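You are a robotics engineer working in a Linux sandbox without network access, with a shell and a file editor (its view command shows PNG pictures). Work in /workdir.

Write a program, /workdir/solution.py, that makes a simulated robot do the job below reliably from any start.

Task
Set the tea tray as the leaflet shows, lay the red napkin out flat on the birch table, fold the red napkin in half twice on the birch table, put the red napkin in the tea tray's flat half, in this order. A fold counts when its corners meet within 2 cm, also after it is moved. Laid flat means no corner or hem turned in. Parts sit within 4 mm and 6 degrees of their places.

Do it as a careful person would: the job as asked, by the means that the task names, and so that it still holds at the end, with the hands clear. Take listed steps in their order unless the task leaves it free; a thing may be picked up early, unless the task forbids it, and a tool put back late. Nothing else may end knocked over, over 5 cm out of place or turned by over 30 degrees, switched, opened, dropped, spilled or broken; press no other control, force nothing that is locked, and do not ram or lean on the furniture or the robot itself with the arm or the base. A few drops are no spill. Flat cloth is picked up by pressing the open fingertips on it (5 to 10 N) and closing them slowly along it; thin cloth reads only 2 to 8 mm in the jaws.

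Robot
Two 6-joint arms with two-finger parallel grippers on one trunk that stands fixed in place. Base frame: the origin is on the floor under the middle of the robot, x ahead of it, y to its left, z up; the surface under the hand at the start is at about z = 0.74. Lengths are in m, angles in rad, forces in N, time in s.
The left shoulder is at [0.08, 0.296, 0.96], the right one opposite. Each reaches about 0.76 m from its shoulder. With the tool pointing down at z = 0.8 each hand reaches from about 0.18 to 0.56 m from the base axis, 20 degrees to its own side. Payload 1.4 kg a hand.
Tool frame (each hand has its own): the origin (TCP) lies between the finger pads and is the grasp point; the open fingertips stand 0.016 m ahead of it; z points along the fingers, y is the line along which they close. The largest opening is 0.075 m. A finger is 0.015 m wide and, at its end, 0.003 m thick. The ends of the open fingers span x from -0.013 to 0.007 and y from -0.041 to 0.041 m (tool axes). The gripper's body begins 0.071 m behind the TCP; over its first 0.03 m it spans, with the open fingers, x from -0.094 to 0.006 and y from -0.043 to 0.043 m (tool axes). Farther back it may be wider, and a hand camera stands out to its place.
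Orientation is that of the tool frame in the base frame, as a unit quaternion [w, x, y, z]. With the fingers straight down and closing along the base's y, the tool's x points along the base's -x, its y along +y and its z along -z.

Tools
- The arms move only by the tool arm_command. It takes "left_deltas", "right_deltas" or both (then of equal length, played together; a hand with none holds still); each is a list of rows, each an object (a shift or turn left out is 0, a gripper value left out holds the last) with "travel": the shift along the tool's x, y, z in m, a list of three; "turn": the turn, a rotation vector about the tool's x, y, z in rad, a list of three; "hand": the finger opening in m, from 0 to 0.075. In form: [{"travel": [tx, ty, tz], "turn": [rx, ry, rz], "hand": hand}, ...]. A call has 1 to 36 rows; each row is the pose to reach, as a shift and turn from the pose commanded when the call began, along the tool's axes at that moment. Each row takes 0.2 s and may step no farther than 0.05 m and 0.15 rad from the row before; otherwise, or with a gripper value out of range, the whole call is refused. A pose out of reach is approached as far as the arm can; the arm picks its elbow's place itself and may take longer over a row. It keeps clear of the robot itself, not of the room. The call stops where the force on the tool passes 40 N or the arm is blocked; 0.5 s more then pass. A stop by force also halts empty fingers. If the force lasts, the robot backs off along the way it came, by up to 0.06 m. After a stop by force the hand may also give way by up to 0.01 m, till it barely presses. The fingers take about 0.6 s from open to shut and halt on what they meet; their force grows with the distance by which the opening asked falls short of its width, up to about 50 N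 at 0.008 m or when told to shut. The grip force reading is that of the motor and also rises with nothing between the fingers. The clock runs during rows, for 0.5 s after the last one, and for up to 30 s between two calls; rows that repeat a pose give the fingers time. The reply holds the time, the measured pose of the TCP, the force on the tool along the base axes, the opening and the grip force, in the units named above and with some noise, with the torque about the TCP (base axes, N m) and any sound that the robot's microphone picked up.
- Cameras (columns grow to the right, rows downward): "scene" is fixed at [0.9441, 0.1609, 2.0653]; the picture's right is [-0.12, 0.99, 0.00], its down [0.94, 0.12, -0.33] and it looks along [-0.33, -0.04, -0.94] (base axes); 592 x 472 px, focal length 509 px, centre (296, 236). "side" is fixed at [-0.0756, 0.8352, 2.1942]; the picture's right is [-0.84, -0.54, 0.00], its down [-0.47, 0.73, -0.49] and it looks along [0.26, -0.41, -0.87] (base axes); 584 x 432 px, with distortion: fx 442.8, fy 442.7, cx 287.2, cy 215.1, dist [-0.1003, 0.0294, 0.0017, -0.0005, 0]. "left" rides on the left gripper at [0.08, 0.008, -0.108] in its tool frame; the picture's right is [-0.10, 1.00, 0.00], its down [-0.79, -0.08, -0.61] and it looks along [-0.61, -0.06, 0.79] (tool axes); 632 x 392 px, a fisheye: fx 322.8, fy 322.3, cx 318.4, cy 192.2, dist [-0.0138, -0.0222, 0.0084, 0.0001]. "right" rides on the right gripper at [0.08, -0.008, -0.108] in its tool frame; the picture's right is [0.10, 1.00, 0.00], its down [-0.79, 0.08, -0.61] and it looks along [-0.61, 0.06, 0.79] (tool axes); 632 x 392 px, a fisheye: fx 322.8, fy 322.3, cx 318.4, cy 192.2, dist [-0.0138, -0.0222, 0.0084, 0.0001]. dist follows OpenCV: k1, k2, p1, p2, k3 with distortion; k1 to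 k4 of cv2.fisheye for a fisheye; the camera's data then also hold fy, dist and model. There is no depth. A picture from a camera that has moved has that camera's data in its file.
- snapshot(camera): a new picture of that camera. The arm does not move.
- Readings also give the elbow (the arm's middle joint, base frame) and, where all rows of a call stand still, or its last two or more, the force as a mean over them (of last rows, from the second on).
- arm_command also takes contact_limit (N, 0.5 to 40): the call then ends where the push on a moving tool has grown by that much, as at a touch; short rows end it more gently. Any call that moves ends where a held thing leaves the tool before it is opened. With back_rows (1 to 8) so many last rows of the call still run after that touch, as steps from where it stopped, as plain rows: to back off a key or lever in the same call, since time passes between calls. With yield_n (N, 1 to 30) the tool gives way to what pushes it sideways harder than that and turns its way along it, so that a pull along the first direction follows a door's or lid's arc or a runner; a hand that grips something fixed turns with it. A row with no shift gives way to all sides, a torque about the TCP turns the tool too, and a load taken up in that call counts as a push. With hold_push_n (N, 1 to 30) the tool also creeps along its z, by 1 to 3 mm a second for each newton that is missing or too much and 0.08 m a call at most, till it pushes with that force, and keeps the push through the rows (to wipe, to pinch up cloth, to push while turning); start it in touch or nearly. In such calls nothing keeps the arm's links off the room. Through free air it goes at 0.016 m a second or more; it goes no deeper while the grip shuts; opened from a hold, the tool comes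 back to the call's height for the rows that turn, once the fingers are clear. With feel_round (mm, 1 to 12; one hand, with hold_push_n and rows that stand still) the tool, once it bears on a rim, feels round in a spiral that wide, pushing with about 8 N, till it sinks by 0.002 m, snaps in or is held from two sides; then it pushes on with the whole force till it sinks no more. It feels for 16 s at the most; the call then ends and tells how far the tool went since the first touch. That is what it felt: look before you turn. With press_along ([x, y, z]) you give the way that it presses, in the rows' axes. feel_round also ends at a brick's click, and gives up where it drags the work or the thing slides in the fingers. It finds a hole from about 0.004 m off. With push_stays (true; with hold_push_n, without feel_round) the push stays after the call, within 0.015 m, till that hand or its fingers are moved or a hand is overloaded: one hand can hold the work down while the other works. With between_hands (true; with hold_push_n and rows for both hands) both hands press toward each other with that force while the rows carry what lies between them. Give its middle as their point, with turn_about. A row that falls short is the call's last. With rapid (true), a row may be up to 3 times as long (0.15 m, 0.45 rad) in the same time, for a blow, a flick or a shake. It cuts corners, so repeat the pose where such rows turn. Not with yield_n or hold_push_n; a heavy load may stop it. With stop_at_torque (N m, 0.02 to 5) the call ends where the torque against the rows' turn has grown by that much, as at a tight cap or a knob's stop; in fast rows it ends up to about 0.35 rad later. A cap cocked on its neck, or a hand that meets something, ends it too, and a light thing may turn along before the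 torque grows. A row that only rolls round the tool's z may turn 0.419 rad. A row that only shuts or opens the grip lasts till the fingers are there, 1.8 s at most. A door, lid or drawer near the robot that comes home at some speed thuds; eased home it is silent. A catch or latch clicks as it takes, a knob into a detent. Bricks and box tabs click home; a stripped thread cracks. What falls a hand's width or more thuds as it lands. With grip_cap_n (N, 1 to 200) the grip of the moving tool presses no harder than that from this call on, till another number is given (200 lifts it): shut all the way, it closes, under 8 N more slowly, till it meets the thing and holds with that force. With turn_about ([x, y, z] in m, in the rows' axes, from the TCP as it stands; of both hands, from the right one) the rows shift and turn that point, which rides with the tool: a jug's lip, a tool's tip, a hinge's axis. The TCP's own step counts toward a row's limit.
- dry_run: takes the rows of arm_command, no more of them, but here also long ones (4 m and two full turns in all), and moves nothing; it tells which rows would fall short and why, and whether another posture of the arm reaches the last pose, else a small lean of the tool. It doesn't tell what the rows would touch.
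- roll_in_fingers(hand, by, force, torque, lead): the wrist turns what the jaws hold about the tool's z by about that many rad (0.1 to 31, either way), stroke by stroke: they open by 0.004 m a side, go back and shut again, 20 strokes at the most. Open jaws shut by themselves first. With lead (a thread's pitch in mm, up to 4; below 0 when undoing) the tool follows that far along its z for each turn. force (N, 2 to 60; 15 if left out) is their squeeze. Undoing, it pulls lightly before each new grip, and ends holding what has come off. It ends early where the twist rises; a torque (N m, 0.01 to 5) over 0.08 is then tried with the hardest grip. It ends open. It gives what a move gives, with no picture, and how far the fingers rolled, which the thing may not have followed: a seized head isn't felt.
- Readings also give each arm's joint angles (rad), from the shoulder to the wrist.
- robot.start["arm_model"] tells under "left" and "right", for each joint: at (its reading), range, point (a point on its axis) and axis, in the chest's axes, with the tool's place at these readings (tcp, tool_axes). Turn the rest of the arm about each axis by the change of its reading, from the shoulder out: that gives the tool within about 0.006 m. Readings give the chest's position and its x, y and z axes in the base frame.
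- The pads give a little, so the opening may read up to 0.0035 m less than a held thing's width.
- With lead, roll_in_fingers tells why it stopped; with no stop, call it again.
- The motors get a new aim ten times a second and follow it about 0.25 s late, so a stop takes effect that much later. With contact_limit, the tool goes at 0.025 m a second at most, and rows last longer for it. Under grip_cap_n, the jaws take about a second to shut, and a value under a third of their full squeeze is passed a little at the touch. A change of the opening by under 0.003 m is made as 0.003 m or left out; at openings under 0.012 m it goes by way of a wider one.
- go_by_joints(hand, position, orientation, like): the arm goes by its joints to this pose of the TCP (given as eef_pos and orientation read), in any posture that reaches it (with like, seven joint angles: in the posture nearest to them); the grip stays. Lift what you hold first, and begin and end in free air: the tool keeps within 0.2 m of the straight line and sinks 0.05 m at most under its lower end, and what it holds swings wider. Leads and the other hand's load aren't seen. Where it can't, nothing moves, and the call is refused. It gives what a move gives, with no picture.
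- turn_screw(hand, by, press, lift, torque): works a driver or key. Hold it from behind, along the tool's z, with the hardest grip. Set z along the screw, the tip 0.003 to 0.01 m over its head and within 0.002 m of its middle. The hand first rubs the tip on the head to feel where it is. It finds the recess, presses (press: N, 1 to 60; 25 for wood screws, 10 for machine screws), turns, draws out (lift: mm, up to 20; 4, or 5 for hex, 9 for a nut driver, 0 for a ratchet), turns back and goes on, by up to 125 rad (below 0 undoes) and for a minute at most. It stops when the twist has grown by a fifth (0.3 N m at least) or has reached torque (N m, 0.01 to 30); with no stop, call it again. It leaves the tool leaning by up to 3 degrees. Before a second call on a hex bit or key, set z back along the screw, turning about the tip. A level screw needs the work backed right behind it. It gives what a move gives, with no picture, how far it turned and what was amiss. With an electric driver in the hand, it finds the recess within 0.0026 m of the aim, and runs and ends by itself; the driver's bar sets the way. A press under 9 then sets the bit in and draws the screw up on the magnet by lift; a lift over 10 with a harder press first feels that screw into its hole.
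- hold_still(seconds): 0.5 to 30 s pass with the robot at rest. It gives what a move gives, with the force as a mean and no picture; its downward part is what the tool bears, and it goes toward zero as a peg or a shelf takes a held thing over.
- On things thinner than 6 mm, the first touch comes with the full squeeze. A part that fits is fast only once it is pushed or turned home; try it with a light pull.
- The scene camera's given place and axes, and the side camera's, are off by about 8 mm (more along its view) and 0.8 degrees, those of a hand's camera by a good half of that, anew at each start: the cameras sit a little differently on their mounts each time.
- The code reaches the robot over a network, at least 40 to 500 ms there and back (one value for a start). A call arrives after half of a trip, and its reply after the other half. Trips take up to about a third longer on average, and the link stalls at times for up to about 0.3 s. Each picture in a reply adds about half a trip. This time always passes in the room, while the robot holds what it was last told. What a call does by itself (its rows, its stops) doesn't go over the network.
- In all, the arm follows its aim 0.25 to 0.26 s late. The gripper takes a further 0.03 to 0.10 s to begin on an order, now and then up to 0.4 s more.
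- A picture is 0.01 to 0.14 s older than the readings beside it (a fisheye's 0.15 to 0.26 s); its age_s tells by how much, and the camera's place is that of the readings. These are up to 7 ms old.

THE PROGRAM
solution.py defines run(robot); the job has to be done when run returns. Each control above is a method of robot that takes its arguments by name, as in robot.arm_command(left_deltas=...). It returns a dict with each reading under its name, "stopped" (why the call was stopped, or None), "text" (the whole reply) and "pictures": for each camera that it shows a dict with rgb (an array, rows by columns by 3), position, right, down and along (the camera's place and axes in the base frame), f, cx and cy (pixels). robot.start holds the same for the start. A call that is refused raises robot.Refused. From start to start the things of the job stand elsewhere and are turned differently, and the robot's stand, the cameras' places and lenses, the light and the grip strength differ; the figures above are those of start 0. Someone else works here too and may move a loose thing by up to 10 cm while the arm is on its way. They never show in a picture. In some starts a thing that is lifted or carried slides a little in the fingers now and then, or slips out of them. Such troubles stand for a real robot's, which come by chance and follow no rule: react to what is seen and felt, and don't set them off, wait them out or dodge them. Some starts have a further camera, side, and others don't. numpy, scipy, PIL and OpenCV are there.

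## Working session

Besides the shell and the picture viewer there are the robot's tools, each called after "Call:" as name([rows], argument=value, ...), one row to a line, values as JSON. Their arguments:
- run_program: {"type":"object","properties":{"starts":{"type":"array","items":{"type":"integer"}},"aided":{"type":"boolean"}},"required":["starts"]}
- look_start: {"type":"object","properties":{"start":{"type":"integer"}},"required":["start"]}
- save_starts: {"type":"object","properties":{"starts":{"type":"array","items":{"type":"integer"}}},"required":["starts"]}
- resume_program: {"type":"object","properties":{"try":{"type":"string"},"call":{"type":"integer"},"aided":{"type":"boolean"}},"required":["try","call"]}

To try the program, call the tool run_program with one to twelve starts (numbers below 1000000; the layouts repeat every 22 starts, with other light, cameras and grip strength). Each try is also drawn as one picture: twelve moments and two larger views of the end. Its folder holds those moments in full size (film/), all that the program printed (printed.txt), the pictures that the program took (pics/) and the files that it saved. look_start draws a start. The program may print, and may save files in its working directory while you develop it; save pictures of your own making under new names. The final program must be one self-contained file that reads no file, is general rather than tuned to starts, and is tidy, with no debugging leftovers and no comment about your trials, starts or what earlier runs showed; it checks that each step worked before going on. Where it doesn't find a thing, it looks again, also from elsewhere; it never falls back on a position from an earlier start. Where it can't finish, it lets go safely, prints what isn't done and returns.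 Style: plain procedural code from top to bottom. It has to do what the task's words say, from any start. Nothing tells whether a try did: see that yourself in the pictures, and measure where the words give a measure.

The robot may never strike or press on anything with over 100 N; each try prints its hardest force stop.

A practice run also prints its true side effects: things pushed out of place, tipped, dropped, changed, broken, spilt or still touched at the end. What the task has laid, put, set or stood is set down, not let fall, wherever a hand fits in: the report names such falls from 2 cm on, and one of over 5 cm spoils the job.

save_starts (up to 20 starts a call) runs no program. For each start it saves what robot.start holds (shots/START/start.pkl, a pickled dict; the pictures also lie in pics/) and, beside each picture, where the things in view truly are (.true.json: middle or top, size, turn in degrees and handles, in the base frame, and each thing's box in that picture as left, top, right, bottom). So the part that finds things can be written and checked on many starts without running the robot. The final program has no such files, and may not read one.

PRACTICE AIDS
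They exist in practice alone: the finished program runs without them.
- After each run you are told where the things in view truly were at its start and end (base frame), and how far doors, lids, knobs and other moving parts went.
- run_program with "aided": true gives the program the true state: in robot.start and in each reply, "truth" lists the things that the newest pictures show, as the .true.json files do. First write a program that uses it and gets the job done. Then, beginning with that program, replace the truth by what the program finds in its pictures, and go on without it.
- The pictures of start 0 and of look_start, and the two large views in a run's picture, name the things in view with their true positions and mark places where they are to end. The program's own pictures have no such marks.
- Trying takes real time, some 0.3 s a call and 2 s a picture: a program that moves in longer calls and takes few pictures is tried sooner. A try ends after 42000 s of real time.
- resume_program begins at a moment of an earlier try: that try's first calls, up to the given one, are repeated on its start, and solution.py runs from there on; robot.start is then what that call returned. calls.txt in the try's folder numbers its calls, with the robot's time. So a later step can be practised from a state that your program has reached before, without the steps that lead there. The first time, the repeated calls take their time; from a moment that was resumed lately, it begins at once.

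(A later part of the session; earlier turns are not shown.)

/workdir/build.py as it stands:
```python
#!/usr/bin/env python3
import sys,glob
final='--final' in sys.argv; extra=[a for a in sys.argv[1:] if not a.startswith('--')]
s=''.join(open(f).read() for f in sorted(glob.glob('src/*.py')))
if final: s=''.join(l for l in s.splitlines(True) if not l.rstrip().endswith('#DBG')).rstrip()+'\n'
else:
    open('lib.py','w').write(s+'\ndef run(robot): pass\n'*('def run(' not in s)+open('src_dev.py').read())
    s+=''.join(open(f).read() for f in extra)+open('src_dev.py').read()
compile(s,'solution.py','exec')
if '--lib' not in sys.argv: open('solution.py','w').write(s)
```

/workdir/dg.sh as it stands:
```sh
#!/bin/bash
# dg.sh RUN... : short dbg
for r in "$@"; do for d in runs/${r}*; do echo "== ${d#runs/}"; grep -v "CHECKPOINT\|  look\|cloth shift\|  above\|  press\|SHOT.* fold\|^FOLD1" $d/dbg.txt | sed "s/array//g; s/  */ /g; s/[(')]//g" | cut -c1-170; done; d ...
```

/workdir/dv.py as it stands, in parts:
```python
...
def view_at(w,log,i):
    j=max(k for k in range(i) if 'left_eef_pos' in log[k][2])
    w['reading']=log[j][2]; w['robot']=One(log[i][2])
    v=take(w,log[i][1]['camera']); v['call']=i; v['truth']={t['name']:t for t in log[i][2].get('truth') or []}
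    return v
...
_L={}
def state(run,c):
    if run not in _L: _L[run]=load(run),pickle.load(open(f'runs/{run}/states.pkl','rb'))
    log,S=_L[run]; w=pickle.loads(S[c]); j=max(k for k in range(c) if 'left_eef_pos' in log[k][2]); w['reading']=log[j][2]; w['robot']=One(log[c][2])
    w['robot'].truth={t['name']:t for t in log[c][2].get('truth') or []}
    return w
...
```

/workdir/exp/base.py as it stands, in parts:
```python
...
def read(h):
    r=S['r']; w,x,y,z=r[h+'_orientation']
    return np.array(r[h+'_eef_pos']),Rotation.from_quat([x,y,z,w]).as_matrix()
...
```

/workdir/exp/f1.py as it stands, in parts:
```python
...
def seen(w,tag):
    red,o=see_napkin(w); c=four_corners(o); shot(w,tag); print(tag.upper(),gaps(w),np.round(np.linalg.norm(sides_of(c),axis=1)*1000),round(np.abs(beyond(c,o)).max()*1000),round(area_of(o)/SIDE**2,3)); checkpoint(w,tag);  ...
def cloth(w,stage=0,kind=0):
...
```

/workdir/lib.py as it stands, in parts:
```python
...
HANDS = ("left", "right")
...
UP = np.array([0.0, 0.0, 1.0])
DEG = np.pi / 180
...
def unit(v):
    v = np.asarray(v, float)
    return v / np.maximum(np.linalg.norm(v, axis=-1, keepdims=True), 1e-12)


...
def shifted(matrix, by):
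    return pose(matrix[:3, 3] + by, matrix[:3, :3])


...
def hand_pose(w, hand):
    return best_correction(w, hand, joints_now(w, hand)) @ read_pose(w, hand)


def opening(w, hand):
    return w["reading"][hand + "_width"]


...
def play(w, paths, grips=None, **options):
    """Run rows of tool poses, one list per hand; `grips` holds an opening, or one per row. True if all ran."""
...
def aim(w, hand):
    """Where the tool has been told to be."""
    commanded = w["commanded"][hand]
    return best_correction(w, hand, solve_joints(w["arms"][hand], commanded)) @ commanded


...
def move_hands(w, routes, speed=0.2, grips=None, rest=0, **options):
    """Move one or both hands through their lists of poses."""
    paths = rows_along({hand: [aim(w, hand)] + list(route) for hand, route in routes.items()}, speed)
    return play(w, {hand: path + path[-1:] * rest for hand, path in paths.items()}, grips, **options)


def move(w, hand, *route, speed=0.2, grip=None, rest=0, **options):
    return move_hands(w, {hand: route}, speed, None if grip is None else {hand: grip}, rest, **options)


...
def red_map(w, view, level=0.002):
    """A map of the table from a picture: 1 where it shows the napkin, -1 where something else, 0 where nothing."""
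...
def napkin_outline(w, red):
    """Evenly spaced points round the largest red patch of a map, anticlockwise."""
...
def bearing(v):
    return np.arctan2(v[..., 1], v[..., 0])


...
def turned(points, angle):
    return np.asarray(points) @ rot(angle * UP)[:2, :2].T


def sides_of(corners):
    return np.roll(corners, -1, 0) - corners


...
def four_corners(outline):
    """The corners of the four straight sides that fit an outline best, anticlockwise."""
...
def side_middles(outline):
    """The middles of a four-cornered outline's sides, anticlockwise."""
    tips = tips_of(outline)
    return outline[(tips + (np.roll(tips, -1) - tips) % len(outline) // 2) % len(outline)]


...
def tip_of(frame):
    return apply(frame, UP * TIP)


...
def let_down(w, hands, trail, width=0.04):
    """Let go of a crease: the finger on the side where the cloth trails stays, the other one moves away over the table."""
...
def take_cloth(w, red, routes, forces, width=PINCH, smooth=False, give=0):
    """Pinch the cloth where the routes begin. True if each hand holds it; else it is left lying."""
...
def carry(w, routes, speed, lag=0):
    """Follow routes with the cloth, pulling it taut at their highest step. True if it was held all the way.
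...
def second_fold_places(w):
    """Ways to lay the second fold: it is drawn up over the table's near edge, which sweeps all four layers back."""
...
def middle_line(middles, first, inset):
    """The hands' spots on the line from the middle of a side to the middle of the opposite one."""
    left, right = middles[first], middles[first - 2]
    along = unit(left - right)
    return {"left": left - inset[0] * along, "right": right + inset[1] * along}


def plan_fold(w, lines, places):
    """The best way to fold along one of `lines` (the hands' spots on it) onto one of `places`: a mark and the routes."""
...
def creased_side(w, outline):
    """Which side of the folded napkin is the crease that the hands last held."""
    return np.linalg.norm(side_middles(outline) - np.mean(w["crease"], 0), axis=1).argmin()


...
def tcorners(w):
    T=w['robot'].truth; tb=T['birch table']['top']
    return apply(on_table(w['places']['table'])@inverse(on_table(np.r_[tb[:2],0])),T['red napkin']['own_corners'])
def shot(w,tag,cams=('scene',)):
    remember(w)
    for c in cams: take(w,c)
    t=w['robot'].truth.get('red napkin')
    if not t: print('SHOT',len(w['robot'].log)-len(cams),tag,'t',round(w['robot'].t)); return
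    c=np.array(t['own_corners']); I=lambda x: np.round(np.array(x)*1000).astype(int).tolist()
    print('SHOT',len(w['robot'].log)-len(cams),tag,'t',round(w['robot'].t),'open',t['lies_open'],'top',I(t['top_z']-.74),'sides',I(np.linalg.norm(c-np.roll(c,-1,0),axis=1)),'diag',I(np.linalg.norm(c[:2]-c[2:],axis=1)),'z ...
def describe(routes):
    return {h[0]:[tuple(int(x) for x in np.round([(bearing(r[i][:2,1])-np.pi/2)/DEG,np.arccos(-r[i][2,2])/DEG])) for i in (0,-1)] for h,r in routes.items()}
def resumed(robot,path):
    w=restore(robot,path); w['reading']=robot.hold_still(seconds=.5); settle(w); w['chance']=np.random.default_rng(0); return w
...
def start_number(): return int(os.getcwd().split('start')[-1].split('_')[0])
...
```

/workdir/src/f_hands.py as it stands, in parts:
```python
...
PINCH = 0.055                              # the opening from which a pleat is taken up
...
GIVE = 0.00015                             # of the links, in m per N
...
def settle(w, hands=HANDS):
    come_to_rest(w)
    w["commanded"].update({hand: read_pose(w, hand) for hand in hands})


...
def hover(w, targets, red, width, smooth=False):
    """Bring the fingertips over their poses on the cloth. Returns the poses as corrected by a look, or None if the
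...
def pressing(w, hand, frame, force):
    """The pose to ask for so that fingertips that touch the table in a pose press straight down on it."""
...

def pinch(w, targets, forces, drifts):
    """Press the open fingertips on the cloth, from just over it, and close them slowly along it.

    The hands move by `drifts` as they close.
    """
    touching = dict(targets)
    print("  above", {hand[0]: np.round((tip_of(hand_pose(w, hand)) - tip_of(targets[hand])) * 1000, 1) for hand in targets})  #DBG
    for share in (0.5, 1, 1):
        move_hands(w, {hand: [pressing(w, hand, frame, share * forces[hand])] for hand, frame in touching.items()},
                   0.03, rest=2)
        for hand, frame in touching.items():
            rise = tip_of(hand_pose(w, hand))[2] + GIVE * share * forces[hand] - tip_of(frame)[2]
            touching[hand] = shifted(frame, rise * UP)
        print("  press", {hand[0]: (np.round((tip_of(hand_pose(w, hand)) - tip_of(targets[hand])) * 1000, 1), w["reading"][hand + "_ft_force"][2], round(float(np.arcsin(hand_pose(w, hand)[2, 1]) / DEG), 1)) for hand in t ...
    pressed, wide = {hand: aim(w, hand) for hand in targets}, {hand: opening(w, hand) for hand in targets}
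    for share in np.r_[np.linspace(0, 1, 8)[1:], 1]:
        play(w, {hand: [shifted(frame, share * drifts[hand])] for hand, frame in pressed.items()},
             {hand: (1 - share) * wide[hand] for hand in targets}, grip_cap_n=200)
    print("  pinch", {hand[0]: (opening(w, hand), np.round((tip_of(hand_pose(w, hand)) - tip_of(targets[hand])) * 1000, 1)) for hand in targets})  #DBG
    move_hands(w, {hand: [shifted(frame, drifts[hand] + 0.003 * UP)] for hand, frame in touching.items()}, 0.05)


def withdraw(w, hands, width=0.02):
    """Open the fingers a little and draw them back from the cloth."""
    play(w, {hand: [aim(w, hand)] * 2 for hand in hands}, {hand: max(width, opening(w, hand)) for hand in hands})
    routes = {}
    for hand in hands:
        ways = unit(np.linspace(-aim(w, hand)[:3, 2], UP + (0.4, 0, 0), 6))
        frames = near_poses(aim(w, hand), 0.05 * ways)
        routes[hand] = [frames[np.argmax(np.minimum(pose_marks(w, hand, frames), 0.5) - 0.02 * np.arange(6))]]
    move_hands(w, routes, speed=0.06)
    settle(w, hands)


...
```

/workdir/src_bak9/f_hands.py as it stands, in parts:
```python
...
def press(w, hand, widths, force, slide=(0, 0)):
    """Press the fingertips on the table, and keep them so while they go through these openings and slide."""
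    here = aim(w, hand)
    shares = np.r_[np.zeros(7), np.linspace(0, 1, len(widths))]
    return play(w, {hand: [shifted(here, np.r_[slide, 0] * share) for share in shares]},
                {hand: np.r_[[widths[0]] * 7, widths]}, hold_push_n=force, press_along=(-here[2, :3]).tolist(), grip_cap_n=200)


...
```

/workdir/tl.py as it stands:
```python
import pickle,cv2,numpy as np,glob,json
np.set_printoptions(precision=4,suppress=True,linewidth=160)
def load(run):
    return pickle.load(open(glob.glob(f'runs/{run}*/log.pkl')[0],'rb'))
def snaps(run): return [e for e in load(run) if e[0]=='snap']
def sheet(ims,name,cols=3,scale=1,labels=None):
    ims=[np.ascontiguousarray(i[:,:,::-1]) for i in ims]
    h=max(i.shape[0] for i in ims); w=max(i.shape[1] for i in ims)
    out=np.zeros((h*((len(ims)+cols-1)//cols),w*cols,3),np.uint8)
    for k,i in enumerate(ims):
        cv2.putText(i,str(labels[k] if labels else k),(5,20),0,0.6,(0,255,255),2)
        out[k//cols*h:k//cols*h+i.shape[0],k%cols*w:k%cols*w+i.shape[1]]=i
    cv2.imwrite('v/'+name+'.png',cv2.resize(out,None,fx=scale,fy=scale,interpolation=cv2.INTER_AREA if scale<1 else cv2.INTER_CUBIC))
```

View /workdir/v/a.png

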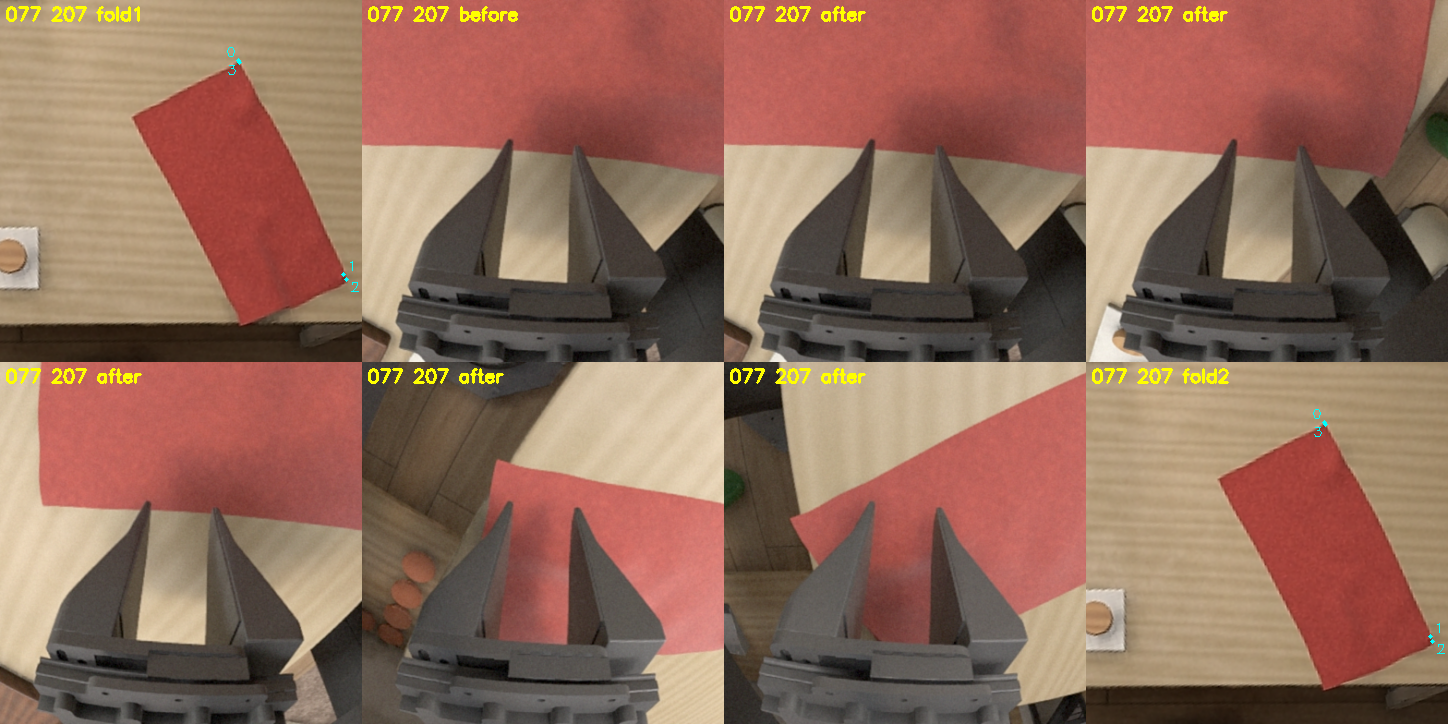

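```bash
cd /workdir
cat > exp/n4.py <<'E'
STATE={207:'054_start207',208:'054_start208',198:'054_start198',218:'054_start218',201:'054_start201'}
def finish(w,routes,lag=0):
    done=carry(w,routes,.1,lag)
    w["crease"]=[tip_of(hand_pose(w,hand))[:2] for hand in HANDS]
    shot(w,'laid',HANDS)
    let_down(w,HANDS,(tip_of(routes["left"][-2])-tip_of(routes["left"][-1]))[:2])
    red,o=seen(w,'fold2'); c=four_corners(o); k=np.linalg.norm(c-tcorners(w)[:,:2].mean(0),axis=1).argmin()
    print('  at',np.round(turned(tcorners(w)[:,:2]-c[k],-bearing(sides_of(c)[k]))*1000).astype(int).tolist())
def plain(w,red,o,inset,force):
    line=middle_line(side_middles(o),creased_side(w,o),(.012,inset))
    mark,routes=plan_fold(w,[line],second_fold_places(w)); print('  fold',round(mark,2),routes and describe(routes))
    if not take_cloth(w,red,routes,{'left':9,'right':force},smooth=True): print('NOT TAKEN'); return
    shot(w,'took',HANDS)
    finish(w,routes)
def run(robot):
    w=resumed(robot,'/workdir/runs/%s/w_fold1.pkl'%STATE[start_number()])
    red,o=seen(w,'fold1')
    f,*a=(plain,.07,9); print(f.__name__,a)
    f(w,red,o,*a)
E
./build.py exp/f1.py exp/n4.py
cat > t60.py <<'E'
from dv import *
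import dv,time
for run,c in [('054_start198',145),('054_start201',146),('054_start207',155),('054_start208',170),('054_start218',186),('049_start176',449),('049_start179',458),('049_start182',499),('049_start185',679)]:
    w=state(run,c); v=view_at(w,dv._L[run][0],c); red=red_map(w,v); o=napkin_outline(w,red); t=time.time()
    for ins in (.09,.07):
        line=middle_line(side_middles(o),creased_side(w,o),(.012,ins))
        m,r=plan_fold(w,[line],second_fold_places(w)); print(run,np.round(w['places']['table'][:2],2),ins,round(m,2),r and describe(r),round(time.time()-t,1))
    dv._L.clear()
E
python3 t60.py
```

```text
054_start198 [0.63 0.17] 0.09 -0.3 {'l': [(-53, 40), (-90, 48)], 'r': [(-233, 40), (90, 48)]} 0.7
054_start198 [0.63 0.17] 0.07 0.26 {'l': [(-53, 40), (-90, 48)], 'r': [(-233, 40), (90, 48)]} 1.9
054_start201 [0.63 0.11] 0.09 -0.31 {'l': [(-76, 40), (-90, 48)], 'r': [(-256, 48), (90, 55)]} 0.5
054_start201 [0.63 0.11] 0.07 0.2 {'l': [(-76, 40), (-90, 48)], 'r': [(-256, 40), (90, 48)]} 1.6
054_start207 [0.64 0.17] 0.09 -0.16 {'l': [(-65, 40), (-90, 48)], 'r': [(-245, 40), (90, 48)]} 1.1
054_start207 [0.64 0.17] 0.07 0.26 {'l': [(-65, 40), (-90, 48)], 'r': [(-245, 40), (90, 48)]} 2.1
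054_start208 [0.64 0.21] 0.09 -0.26 {'l': [(-59, 40), (-90, 48)], 'r': [(-239, 40), (90, 48)]} 1.2
054_start208 [0.64 0.21] 0.07 0.19 {'l': [(-59, 48), (-90, 48)], 'r': [(-239, 30), (90, 48)]} 2.1
054_start218 [0.67 0.12] 0.09 -0.19 {'l': [(-49, 48), (-90, 55)], 'r': [(-49, 30), (-90, 41)]} 0.7
054_start218 [0.67 0.12] 0.07 0.18 {'l': [(-49, 48), (-92, 50)], 'r': [(-229, 30), (90, 48)]} 1.4
049_start176 [0.63 0.16] 0.09 -inf None 1.4
049_start176 [0.63 0.16] 0.07 -0.21 {'l': [(-49, 40), (-90, 48)], 'r': [(-229, 40), (90, 48)]} 1.9
049_start179 [0.64 0.12] 0.09 -0.31 {'l': [(-77, 40), (-90, 48)], 'r': [(-257, 48), (90, 55)]} 0.5
049_start179 [0.64 0.12] 0.07 0.2 {'l': [(-77, 40), (-90, 48)], 'r': [(-257, 40), (90, 48)]} 1.5
049_start182 [0.73 0.17] 0.09 -0.32 {'l': [(-58, 40), (-90, 41)], 'r': [(-238, 48), (90, 49)]} 0.7
049_start182 [0.73 0.17] 0.07 0.34 {'l': [(-58, 40), (-90, 41)], 'r': [(-238, 40), (90, 41)]} 1.5
049_start185 [0.64 0.17] 0.09 -0.36 {'l': [(-60, 48), (-90, 55)], 'r': [(-60, 30), (-90, 41)]} 1.6
049_start185 [0.64 0.17] 0.07 0.25 {'l': [(-60, 48), (-90, 48)], 'r': [(-240, 30), (90, 48)]} 2.2
```

Call:
resume_program(try="054_start208", call=170, aided=true)

```text
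start 208: the program ran to its end; ended at 383 s after 46 calls; force stops 0; side effects: none; picture: runs/078_start208/film.png
truly, at the start (base frame, m): wooden tea tray middle [0.51, 0.38, 0.751], turned -90.0 degrees; tea cup middle [0.261, 0.623, 0.781], turned 161.0 degrees; mint tea tin middle [0.265, 0.33, 0.776], turned 120.0 degrees; sugar pot middle [0.368, 0.233, 0.767], turned -83.0 degrees; tea infuser middle [0.371, 0.626, 0.772], turned -72.0 degrees; cup lid middle [0.267, 0.42, 0.761], turned 122.0 degrees; sugar pot lid middle [0.294, 0.174, 0.757], turned -114.0 degrees; red napkin middle [0.37, -0.21, 0.757], its own corners [[0.397, -0.118, 0.757], [0.402, -0.218, 0.741], [0.412, -0.364, 0.741], [0.248, -0.178, 0.741]], 37% lying open; birch table top [0.63, 0.22, 0.74], turned -90.0 degrees; tea tray's flat half top [0.51, 0.304, 0.745], turned -90.0 degrees; drying board middle [0.315, 0.39, 0.744], turned -90.0 degrees
truly, at the end (base frame, m): wooden tea tray middle [0.51, 0.38, 0.751], turned -90.0 degrees; tea cup middle [0.261, 0.623, 0.781], turned 161.0 degrees; mint tea tin middle [0.265, 0.33, 0.776], turned 120.0 degrees; sugar pot middle [0.368, 0.233, 0.767], turned -83.0 degrees; tea infuser middle [0.371, 0.626, 0.772], turned -72.0 degrees; cup lid middle [0.267, 0.42, 0.761], turned 122.0 degrees; sugar pot lid middle [0.294, 0.174, 0.757], turned -114.0 degrees; red napkin middle [0.304, -0.029, 0.744], its own corners [[0.245, -0.126, 0.741], [0.238, -0.097, 0.742], [0.191, -0.02, 0.723], [0.199, -0.02, 0.711]], 33% lying open; birch table top [0.63, 0.22, 0.74], turned -90.0 degrees; tea tray's flat half top [0.51, 0.304, 0.745], turned -90.0 degrees; moisture meter middle [0.25, -0.567, 0.91], turned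 90.0 degrees; copper watering jug middle [0.038, -0.631, 0.962], turned -70.0 degrees; drying board middle [0.315, 0.39, 0.744], turned -90.0 degrees; seedling tray middle [0.52, -0.61, 0.934], turned 90.0 degrees
```

Call:
resume_program(try="054_start198", call=145, aided=true)

```text
start 198: the program ran to its end; ended at 397 s after 45 calls; force stops 0; side effects: none; picture: runs/079_start198/film.png
truly, at the start (base frame, m): wooden tea tray middle [0.516, 0.351, 0.751], turned -86.0 degrees; tea cup middle [0.338, 0.543, 0.784], turned 59.0 degrees; mint tea tin middle [0.294, 0.283, 0.778], turned -112.0 degrees; sugar pot middle [0.341, 0.213, 0.77], turned 107.0 degrees; tea infuser middle [0.315, 0.46, 0.775], turned -90.0 degrees; cup lid middle [0.315, 0.37, 0.763], turned -90.0 degrees; sugar pot lid middle [0.285, 0.121, 0.757], turned -139.0 degrees; red napkin middle [0.42, -0.223, 0.756], its own corners [[0.445, -0.117, 0.765], [0.452, -0.228, 0.741], [0.47, -0.364, 0.75], [0.321, -0.165, 0.741]], 35% lying open; birch table top [0.63, 0.17, 0.74], turned -90.0 degrees; tea tray's flat half top [0.522, 0.274, 0.745], turned -86.0 degrees; drying board middle [0.315, 0.34, 0.744], turned -90.0 degrees
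truly, at the end (base frame, m): wooden tea tray middle [0.516, 0.351, 0.751], turned -86.0 degrees; tea cup middle [0.338, 0.543, 0.784], turned 59.0 degrees; mint tea tin middle [0.294, 0.283, 0.778], turned -112.0 degrees; sugar pot middle [0.341, 0.213, 0.77], turned 107.0 degrees; tea infuser middle [0.315, 0.46, 0.775], turned -90.0 degrees; cup lid middle [0.315, 0.37, 0.763], turned -90.0 degrees; sugar pot lid middle [0.285, 0.121, 0.757], turned -139.0 degrees; red napkin middle [0.308, -0.053, 0.745], its own corners [[0.247, -0.145, 0.741], [0.245, -0.133, 0.747], [0.197, -0.052, 0.732], [0.206, -0.05, 0.72]], 29% lying open; birch table top [0.63, 0.17, 0.74], turned -90.0 degrees; tea tray's flat half top [0.522, 0.274, 0.745], turned -86.0 degrees; moisture meter middle [0.25, -0.617, 0.91], turned 90.0 degrees; copper watering jug middle [0.038, -0.681, 0.962], turned -70.0 degrees; drying board middle [0.315, 0.34, 0.744], turned -90.0 degrees; seedling tray middle [0.52, -0.66, 0.934], turned 90.0 degrees; soaking bowl middle [-0.17, -0.63, 0.928], turned 90.0 degrees
```

Call:
resume_program(try="054_start207", call=155, aided=true)

```text
start 207: the program ran to its end; ended at 335 s after 45 calls; force stops 0; side effects: none; picture: runs/080_start207/film.png
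truly, at the start (base frame, m): wooden tea tray middle [0.502, 0.376, 0.751], turned -91.0 degrees; tea cup middle [0.284, 0.558, 0.784], turned 169.0 degrees; mint tea tin middle [0.285, 0.292, 0.778], turned 147.0 degrees; sugar pot middle [0.276, 0.215, 0.77], turned 24.0 degrees; tea infuser middle [0.315, 0.46, 0.775], turned -90.0 degrees; cup lid middle [0.266, 0.382, 0.761], turned -172.0 degrees; sugar pot lid middle [0.315, 0.127, 0.757], turned -90.0 degrees; red napkin middle [0.469, -0.253, 0.758], its own corners [[0.477, -0.165, 0.764], [0.503, -0.249, 0.741], [0.531, -0.391, 0.741], [0.34, -0.208, 0.741]], 36% lying open; birch table top [0.63, 0.17, 0.74], turned -90.0 degrees; tea tray's flat half top [0.501, 0.3, 0.745], turned -91.0 degrees; drying board middle [0.315, 0.34, 0.744], turned -90.0 degrees
truly, at the end (base frame, m): wooden tea tray middle [0.502, 0.376, 0.751], turned -91.0 degrees; tea cup middle [0.284, 0.558, 0.784], turned 169.0 degrees; mint tea tin middle [0.285, 0.292, 0.778], turned 147.0 degrees; sugar pot middle [0.276, 0.215, 0.77], turned 24.0 degrees; tea infuser middle [0.315, 0.46, 0.775], turned -90.0 degrees; cup lid middle [0.266, 0.382, 0.761], turned -172.0 degrees; sugar pot lid middle [0.315, 0.127, 0.757], turned -90.0 degrees; red napkin middle [0.31, -0.062, 0.744], its own corners [[0.25, -0.153, 0.741], [0.25, -0.14, 0.746], [0.203, -0.091, 0.734], [0.208, -0.092, 0.731]], 30% lying open; birch table top [0.63, 0.17, 0.74], turned -90.0 degrees; tea tray's flat half top [0.501, 0.3, 0.745], turned -91.0 degrees; moisture meter middle [0.25, -0.617, 0.91], turned 90.0 degrees; copper watering jug middle [0.038, -0.681, 0.962], turned -70.0 degrees; drying board middle [0.315, 0.34, 0.744], turned -90.0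 degrees; seedling tray middle [0.52, -0.66, 0.934], turned 90.0 degrees; soaking bowl middle [-0.17, -0.63, 0.928], turned 90.0 degrees
```

```bash
cd /workdir && ./dg.sh 078 079 080; python3 t55.py 078,079,080 took,hang,laid,fold2 7 .6
```

```text
== 078_start208
plain [0.07, 9]
 fold 0.19 {l: [-58, 48, -90, 48], r: [-238, 30, 90, 48]}
 pinch {l: 0.0023, [ 4.1, -2.4, -2.7], r: 0.0019, [-1.7, 2.3, -2. ]}
SHOT 30 took t 353 open 0.46 top 26 sides [274, 18, 300, 9] diag [292, 281] z [2, 3, 1, 1] w [23, 19]
SHOT 33 hang t 359 open 0.11 top 197 sides [36, 89, 8, 96] diag [99, 89] z [24, 30, -14, -17] w [23, 19]
SHOT 36 laid t 364 open 0.31 top 33 sides [30, 92, 14, 119] diag [120, 92] z [1, 2, -17, -29] w [23, 19]
FOLD2 10:29 20:120 21:92 30:119 31:91 32:14 [274. 133. 160. 247.] 62 0.304
 at [[135, -2], [127, 27], [79, 103], [87, 103]]
== 079_start198
plain [0.07, 9]
 fold 0.26 {l: [-53, 40, -90, 48], r: [-233, 40, 90, 48]}
 pinch {l: 0.0022, [ 2.2, -3.1, 1.5], r: 0.0019, [-2.9, 2.6, -2.4]}
SHOT 30 took t 370 open 0.48 top 25 sides [271, 29, 314, 16] diag [299, 286] z [2, 7, 1, 1] w [22, 19]
SHOT 33 hang t 376 open 0.1 top 196 sides [20, 79, 50, 82] diag [82, 88] z [32, 39, -9, 1] w [22, 19]
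SHOT 36 laid t 382 open 0.28 top 29 sides [13, 95, 9, 104] diag [104, 95] z [1, 7, -14, -20] w [22, 19]
FOLD2 10:13 20:105 21:95 30:105 31:95 32:15 [217. 263. 139. 141.] 57 0.268
 at [[120, -2], [118, 10], [70, 91], [79, 93]]
== 080_start207
plain [0.07, 9]
 fold 0.26 {l: [-65, 40, -90, 48], r: [-245, 40, 90, 48]}
 pinch {l: 0.0022, [ 1.9, -6.2, 1.8], r: 0.0019, [-1.4, 3. , -0.5]}
SHOT 30 took t 312 open 0.46 top 26 sides [274, 20, 307, 16] diag [292, 289] z [2, 7, 1, 2] w [22, 19]
SHOT 33 hang t 317 open 0.1 top 195 sides [30, 81, 16, 65] diag [77, 73] z [32, 43, -2, -1] w [22, 19]
SHOT 36 laid t 322 open 0.28 top 32 sides [14, 69, 6, 75] diag [78, 66] z [1, 6, -6, -9] w [25, 19]
FOLD2 10:13 20:78 21:68 30:74 31:65 32:5 [203. 241. 144. 149.] 47 0.292
 at [[88, -1], [88, 12], [43, 63], [48, 61]]
```

View /workdir/v/a.png

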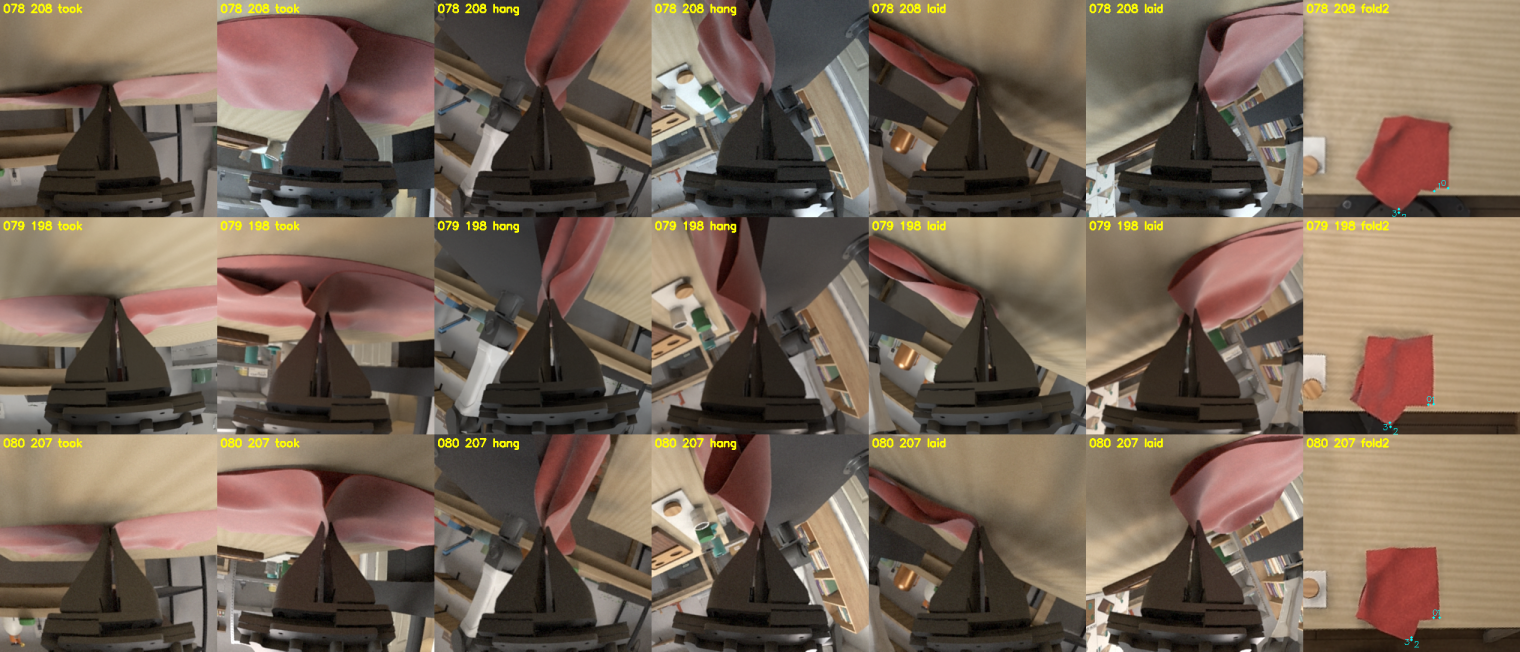

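```bash
cd /workdir
python3 - <<'E'
s=open('/workdir/src/f_hands.py').read()
a=s.index('def pinch(w, targets'); b=s.index('def withdraw(')
s=s[:a]+'''def press(w, targets, forces):
    """Press fingertips on the cloth, from just over it. Returns the poses in which they touch it."""
    touching = dict(targets)
    print("  above", {hand[0]: np.round((tip_of(hand_pose(w, hand)) - tip_of(targets[hand])) * 1000, 1) for hand in targets})  #DBG
    for share in (0.5, 1, 1):
        move_hands(w, {hand: [pressing(w, hand, frame, share * forces[hand])] for hand, frame in touching.items()},
                   0.03, rest=2)
        for hand, frame in touching.items():
            rise = tip_of(hand_pose(w, hand))[2] + GIVE * share * forces[hand] - tip_of(frame)[2]
            touching[hand] = shifted(frame, rise * UP)
        print("  press", {hand[0]: (np.round((tip_of(hand_pose(w, hand)) - tip_of(targets[hand])) * 1000, 1), w["reading"][hand + "_ft_force"][2], round(float(np.arcsin(hand_pose(w, hand)[2, 1]) / DEG), 1)) for hand in targets})  #DBG
    return touching


def pinch(w, touching, drifts):
    """Close pressing fingertips slowly along the cloth. The hands move by `drifts` as they close."""
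    pressed, wide = {hand: aim(w, hand) for hand in touching}, {hand: opening(w, hand) for hand in touching}
    for share in np.r_[np.linspace(0, 1, 8)[1:], 1]:
        play(w, {hand: [shifted(frame, share * drifts[hand])] for hand, frame in pressed.items()},
             {hand: (1 - share) * wide[hand] for hand in touching}, grip_cap_n=200)
    print("  pinch", {hand[0]: (opening(w, hand), np.round((tip_of(hand_pose(w, hand)) - tip_of(touching[hand])) * 1000, 1)) for hand in touching})  #DBG
    move_hands(w, {hand: [shifted(frame, drifts[hand] + 0.003 * UP)] for hand, frame in touching.items()}, 0.05)


'''+s[b:]
s=s.replace("    pinch(w, targets, forces, drifts)\n","    pinch(w, press(w, targets, forces), drifts)\n")
open('/workdir/src/f_hands.py','w').write(s)
E
cat > exp/n5.py <<'E'
STATE={207:'054_start207',208:'054_start208',198:'054_start198',218:'054_start218',201:'054_start201'}
def finish(w,routes,lag=0):
    done=carry(w,routes,.1,lag)
    w["crease"]=[tip_of(hand_pose(w,hand))[:2] for hand in HANDS]
    shot(w,'laid',HANDS)
    let_down(w,HANDS,(tip_of(routes["left"][-2])-tip_of(routes["left"][-1]))[:2])
    red,o=seen(w,'fold2'); c=four_corners(o); k=np.linalg.norm(c-tcorners(w)[:,:2].mean(0),axis=1).argmin()
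    print('  at',np.round(turned(tcorners(w)[:,:2]-c[k],-bearing(sides_of(c)[k]))*1000).astype(int).tolist())
def bare(w,red,o,inset,force,far,pull):
    mid=side_middles(o); k=creased_side(w,o)
    line=middle_line(mid,k,(far,inset))
    mark,routes=plan_fold(w,[line],second_fold_places(w)); print('  fold',round(mark,2),routes and describe(routes))
    out=np.r_[unit(line['left']-line['right']),0]
    def at(): print('  at',np.round(turned(tcorners(w)[:,:2]-mid[k-2],-bearing(out))*1000).astype(int).tolist())
    T=hover(w,{h:r[0] for h,r in routes.items()},red,PINCH,True); at()
    L=press(w,{'left':T['left']},{'left':5})['left']; A=aim(w,'left'); p0=tip_of(hand_pose(w,'left'))
    move(w,'left',shifted(A,pull*out),speed=.02,rest=3); print('  slid',np.round((tip_of(hand_pose(w,'left'))-p0)*1000))
    shot(w,'bare',HANDS); at()
    R=press(w,{'right':T['right']},{'right':force})
    move(w,'left',A,shifted(L,.002*UP),speed=.02,rest=1)
    C=shifted(T['left'],(far-.012)*out)
    move(w,'left',shifted(L,.02*UP),shifted(C,.025*UP),shifted(C,.011*UP),speed=.04); settle(w,['left'])
    shot(w,'back',HANDS); at()
    R.update(press(w,{'left':C},{'left':9}))
    pinch(w,R,{h:0*UP for h in HANDS})
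    shot(w,'took',HANDS); at()
    routes['left']=[shifted(r,(far-.012)*unit(tip_of(r)-tip_of(q))) for r,q in zip(routes['left'],routes['right'])]
    finish(w,routes)
def run(robot):
    w=resumed(robot,'/workdir/runs/%s/w_fold1.pkl'%STATE[start_number()])
    red,o=seen(w,'fold1')
    f,*a=(bare,.007,10,.05,.018); print(f.__name__,a)
    f(w,red,o,*a)
E
./build.py exp/f1.py exp/n5.py
```

```text
(no output)
```

Call:
resume_program(try="054_start208", call=170, aided=true)

```text
start 208: the program ran to its end; ended at 398 s after 60 calls; force stops 0; side effects: none; picture: runs/081_start208/film.png
truly, at the start (base frame, m): wooden tea tray middle [0.51, 0.38, 0.751], turned -90.0 degrees; tea cup middle [0.261, 0.623, 0.781], turned 161.0 degrees; mint tea tin middle [0.265, 0.33, 0.776], turned 120.0 degrees; sugar pot middle [0.368, 0.233, 0.767], turned -83.0 degrees; tea infuser middle [0.371, 0.626, 0.772], turned -72.0 degrees; cup lid middle [0.267, 0.42, 0.761], turned 122.0 degrees; sugar pot lid middle [0.294, 0.174, 0.757], turned -114.0 degrees; red napkin middle [0.37, -0.21, 0.757], its own corners [[0.397, -0.118, 0.757], [0.402, -0.218, 0.741], [0.412, -0.364, 0.741], [0.248, -0.178, 0.741]], 37% lying open; birch table top [0.63, 0.22, 0.74], turned -90.0 degrees; tea tray's flat half top [0.51, 0.304, 0.745], turned -90.0 degrees; drying board middle [0.315, 0.39, 0.744], turned -90.0 degrees
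truly, at the end (base frame, m): wooden tea tray middle [0.51, 0.38, 0.751], turned -90.0 degrees; tea cup middle [0.261, 0.623, 0.781], turned 161.0 degrees; mint tea tin middle [0.265, 0.33, 0.776], turned 120.0 degrees; sugar pot middle [0.368, 0.233, 0.767], turned -83.0 degrees; tea infuser middle [0.371, 0.626, 0.772], turned -72.0 degrees; cup lid middle [0.267, 0.42, 0.761], turned 122.0 degrees; sugar pot lid middle [0.294, 0.174, 0.757], turned -114.0 degrees; red napkin middle [0.305, 0.047, 0.747], its own corners [[0.251, -0.055, 0.741], [0.25, -0.031, 0.742], [0.201, 0.048, 0.718], [0.204, 0.047, 0.713]], 31% lying open; birch table top [0.63, 0.22, 0.74], turned -90.0 degrees; tea tray's flat half top [0.51, 0.304, 0.745], turned -90.0 degrees; moisture meter middle [0.25, -0.567, 0.91], turned 90.0 degrees; copper watering jug middle [0.038, -0.631, 0.962], turned -70.0 degrees; drying board middle [0.315, 0.39, 0.744], turned -90.0 degrees; seedling tray middle [0.52, -0.61, 0.934], turned 90.0 degrees; soaking bowl middle [-0.17, -0.58, 0.928], turned 90.0 degrees
```

Call:
resume_program(try="054_start198", call=145, aided=true)

```text
start 198: the program ran to its end; ended at 422 s after 60 calls; force stops 0; side effects: none; picture: runs/082_start198/film.png
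truly, at the start (base frame, m): wooden tea tray middle [0.516, 0.351, 0.751], turned -86.0 degrees; tea cup middle [0.338, 0.543, 0.784], turned 59.0 degrees; mint tea tin middle [0.294, 0.283, 0.778], turned -112.0 degrees; sugar pot middle [0.341, 0.213, 0.77], turned 107.0 degrees; tea infuser middle [0.315, 0.46, 0.775], turned -90.0 degrees; cup lid middle [0.315, 0.37, 0.763], turned -90.0 degrees; sugar pot lid middle [0.285, 0.121, 0.757], turned -139.0 degrees; red napkin middle [0.42, -0.223, 0.756], its own corners [[0.445, -0.117, 0.765], [0.452, -0.228, 0.741], [0.47, -0.364, 0.75], [0.321, -0.165, 0.741]], 35% lying open; birch table top [0.63, 0.17, 0.74], turned -90.0 degrees; tea tray's flat half top [0.522, 0.274, 0.745], turned -86.0 degrees; drying board middle [0.315, 0.34, 0.744], turned -90.0 degrees
truly, at the end (base frame, m): wooden tea tray middle [0.516, 0.351, 0.751], turned -86.0 degrees; tea cup middle [0.338, 0.543, 0.784], turned 59.0 degrees; mint tea tin middle [0.294, 0.283, 0.778], turned -112.0 degrees; sugar pot middle [0.341, 0.213, 0.77], turned 107.0 degrees; tea infuser middle [0.315, 0.46, 0.775], turned -90.0 degrees; cup lid middle [0.315, 0.37, 0.763], turned -90.0 degrees; sugar pot lid middle [0.285, 0.121, 0.757], turned -139.0 degrees; red napkin middle [0.303, -0.007, 0.744], its own corners [[0.251, -0.109, 0.741], [0.252, -0.09, 0.747], [0.192, -0.013, 0.717], [0.203, -0.016, 0.714]], 31% lying open; birch table top [0.63, 0.17, 0.74], turned -90.0 degrees; tea tray's flat half top [0.522, 0.274, 0.745], turned -86.0 degrees; moisture meter middle [0.25, -0.617, 0.91], turned 90.0 degrees; copper watering jug middle [0.038, -0.681, 0.962], turned -70.0 degrees; drying board middle [0.315, 0.34, 0.744], turned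 -90.0 degrees; seedling tray middle [0.52, -0.66, 0.934], turned 90.0 degrees; soaking bowl middle [-0.17, -0.63, 0.928], turned 90.0 degrees
```

```bash
cd /workdir && ./dg.sh 081 082; python3 t55.py 081,082 bare,back,took,hang,fold2 5 .8
```

```text
== 081_start208
bare [0.007, 10, 0.05, 0.018]
 fold 0.32 {l: [-58, 48, -90, 41], r: [-238, 20, 90, 48]}
 at [[3, -160], [3, 149], [4, 156], [-1, -154]]
 slid [-5. 10. 1.]
SHOT 22 bare t 346 open 0.53 top 5 sides [305, 8, 308, 6] diag [312, 300] z [1, 2, 1, 1] w [547, 551]
 at [[5, -156], [8, 149], [9, 156], [1, -151]]
SHOT 31 back t 358 open 0.52 top 8 sides [309, 8, 311, 6] diag [316, 303] z [1, 2, 1, 1] w [547, 547]
 at [[2, -157], [8, 151], [9, 159], [-1, -152]]
 pinch {r: 0.0019, [ 1.8, 0.4, -1.7], l: 0.0023, [ 3.4, -2.1, -0.9]}
SHOT 45 took t 373 open 0.45 top 23 sides [265, 8, 270, 2] diag [272, 263] z [1, 3, 1, 1] w [23, 19]
 at [[-1, -137], [2, 128], [3, 135], [-2, -135]]
SHOT 48 hang t 379 open 0.11 top 192 sides [21, 117, 68, 114] diag [116, 122] z [37, 50, -15, 1] w [23, 19]
SHOT 51 laid t 384 open 0.29 top 32 sides [24, 97, 5, 117] diag [116, 97] z [1, 2, -22, -27] w [23, 19]
 !! 55 388.7 [left hand out of reach, approached as far as the arm can: row 5 row 5: joint 4 at its end 1 is at the shoulder; short by 0.012 m and 0.017 rad]
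FOLD2 10:24 20:116 21:96 30:115 31:95 32:5 [205. 191. 145. 195.] 39 0.297
 at [[39, -2], [39, 22], [-7, 103], [-4, 102]]
== 082_start198
bare [0.007, 10, 0.05, 0.018]
 fold 0.4 {l: [-53, 40, -90, 41], r: [-233, 30, 90, 48]}
 at [[11, -163], [5, 141], [5, 154], [3, -157]]
 slid [-6. 10. 2.]
SHOT 22 bare t 359 open 0.51 top 15 sides [300, 15, 308, 10] diag [313, 295] z [2, 8, 1, 1] w [551, 548]
 at [[12, -158], [9, 142], [9, 155], [4, -153]]
SHOT 31 back t 374 open 0.51 top 15 sides [306, 15, 313, 11] diag [319, 300] z [2, 8, 1, 1] w [551, 548]
 at [[10, -161], [10, 145], [10, 158], [1, -155]]
 pinch {r: 0.0019, [ 3.8, 5. , -1.9], l: 0.0022, [ 4.3, -5.1, -1.3]}
SHOT 45 took t 393 open 0.46 top 24 sides [272, 34, 297, 8] diag [303, 266] z [2, 9, 1, 1] w [22, 19]
 at [[6, -143], [11, 129], [23, 160], [1, -137]]
SHOT 48 hang t 400 open 0.1 top 193 sides [41, 112, 26, 98] diag [106, 109] z [38, 49, -17, 2] w [22, 19]
SHOT 51 laid t 406 open 0.29 top 32 sides [21, 103, 11, 111] diag [118, 96] z [1, 6, -19, -23] w [22, 19]
FOLD2 10:19 20:115 21:102 30:108 31:94 32:11 [219. 144. 141. 232.] 30 0.289
 at [[-6, -2], [-3, 17], [-57, 99], [-46, 95]]
```

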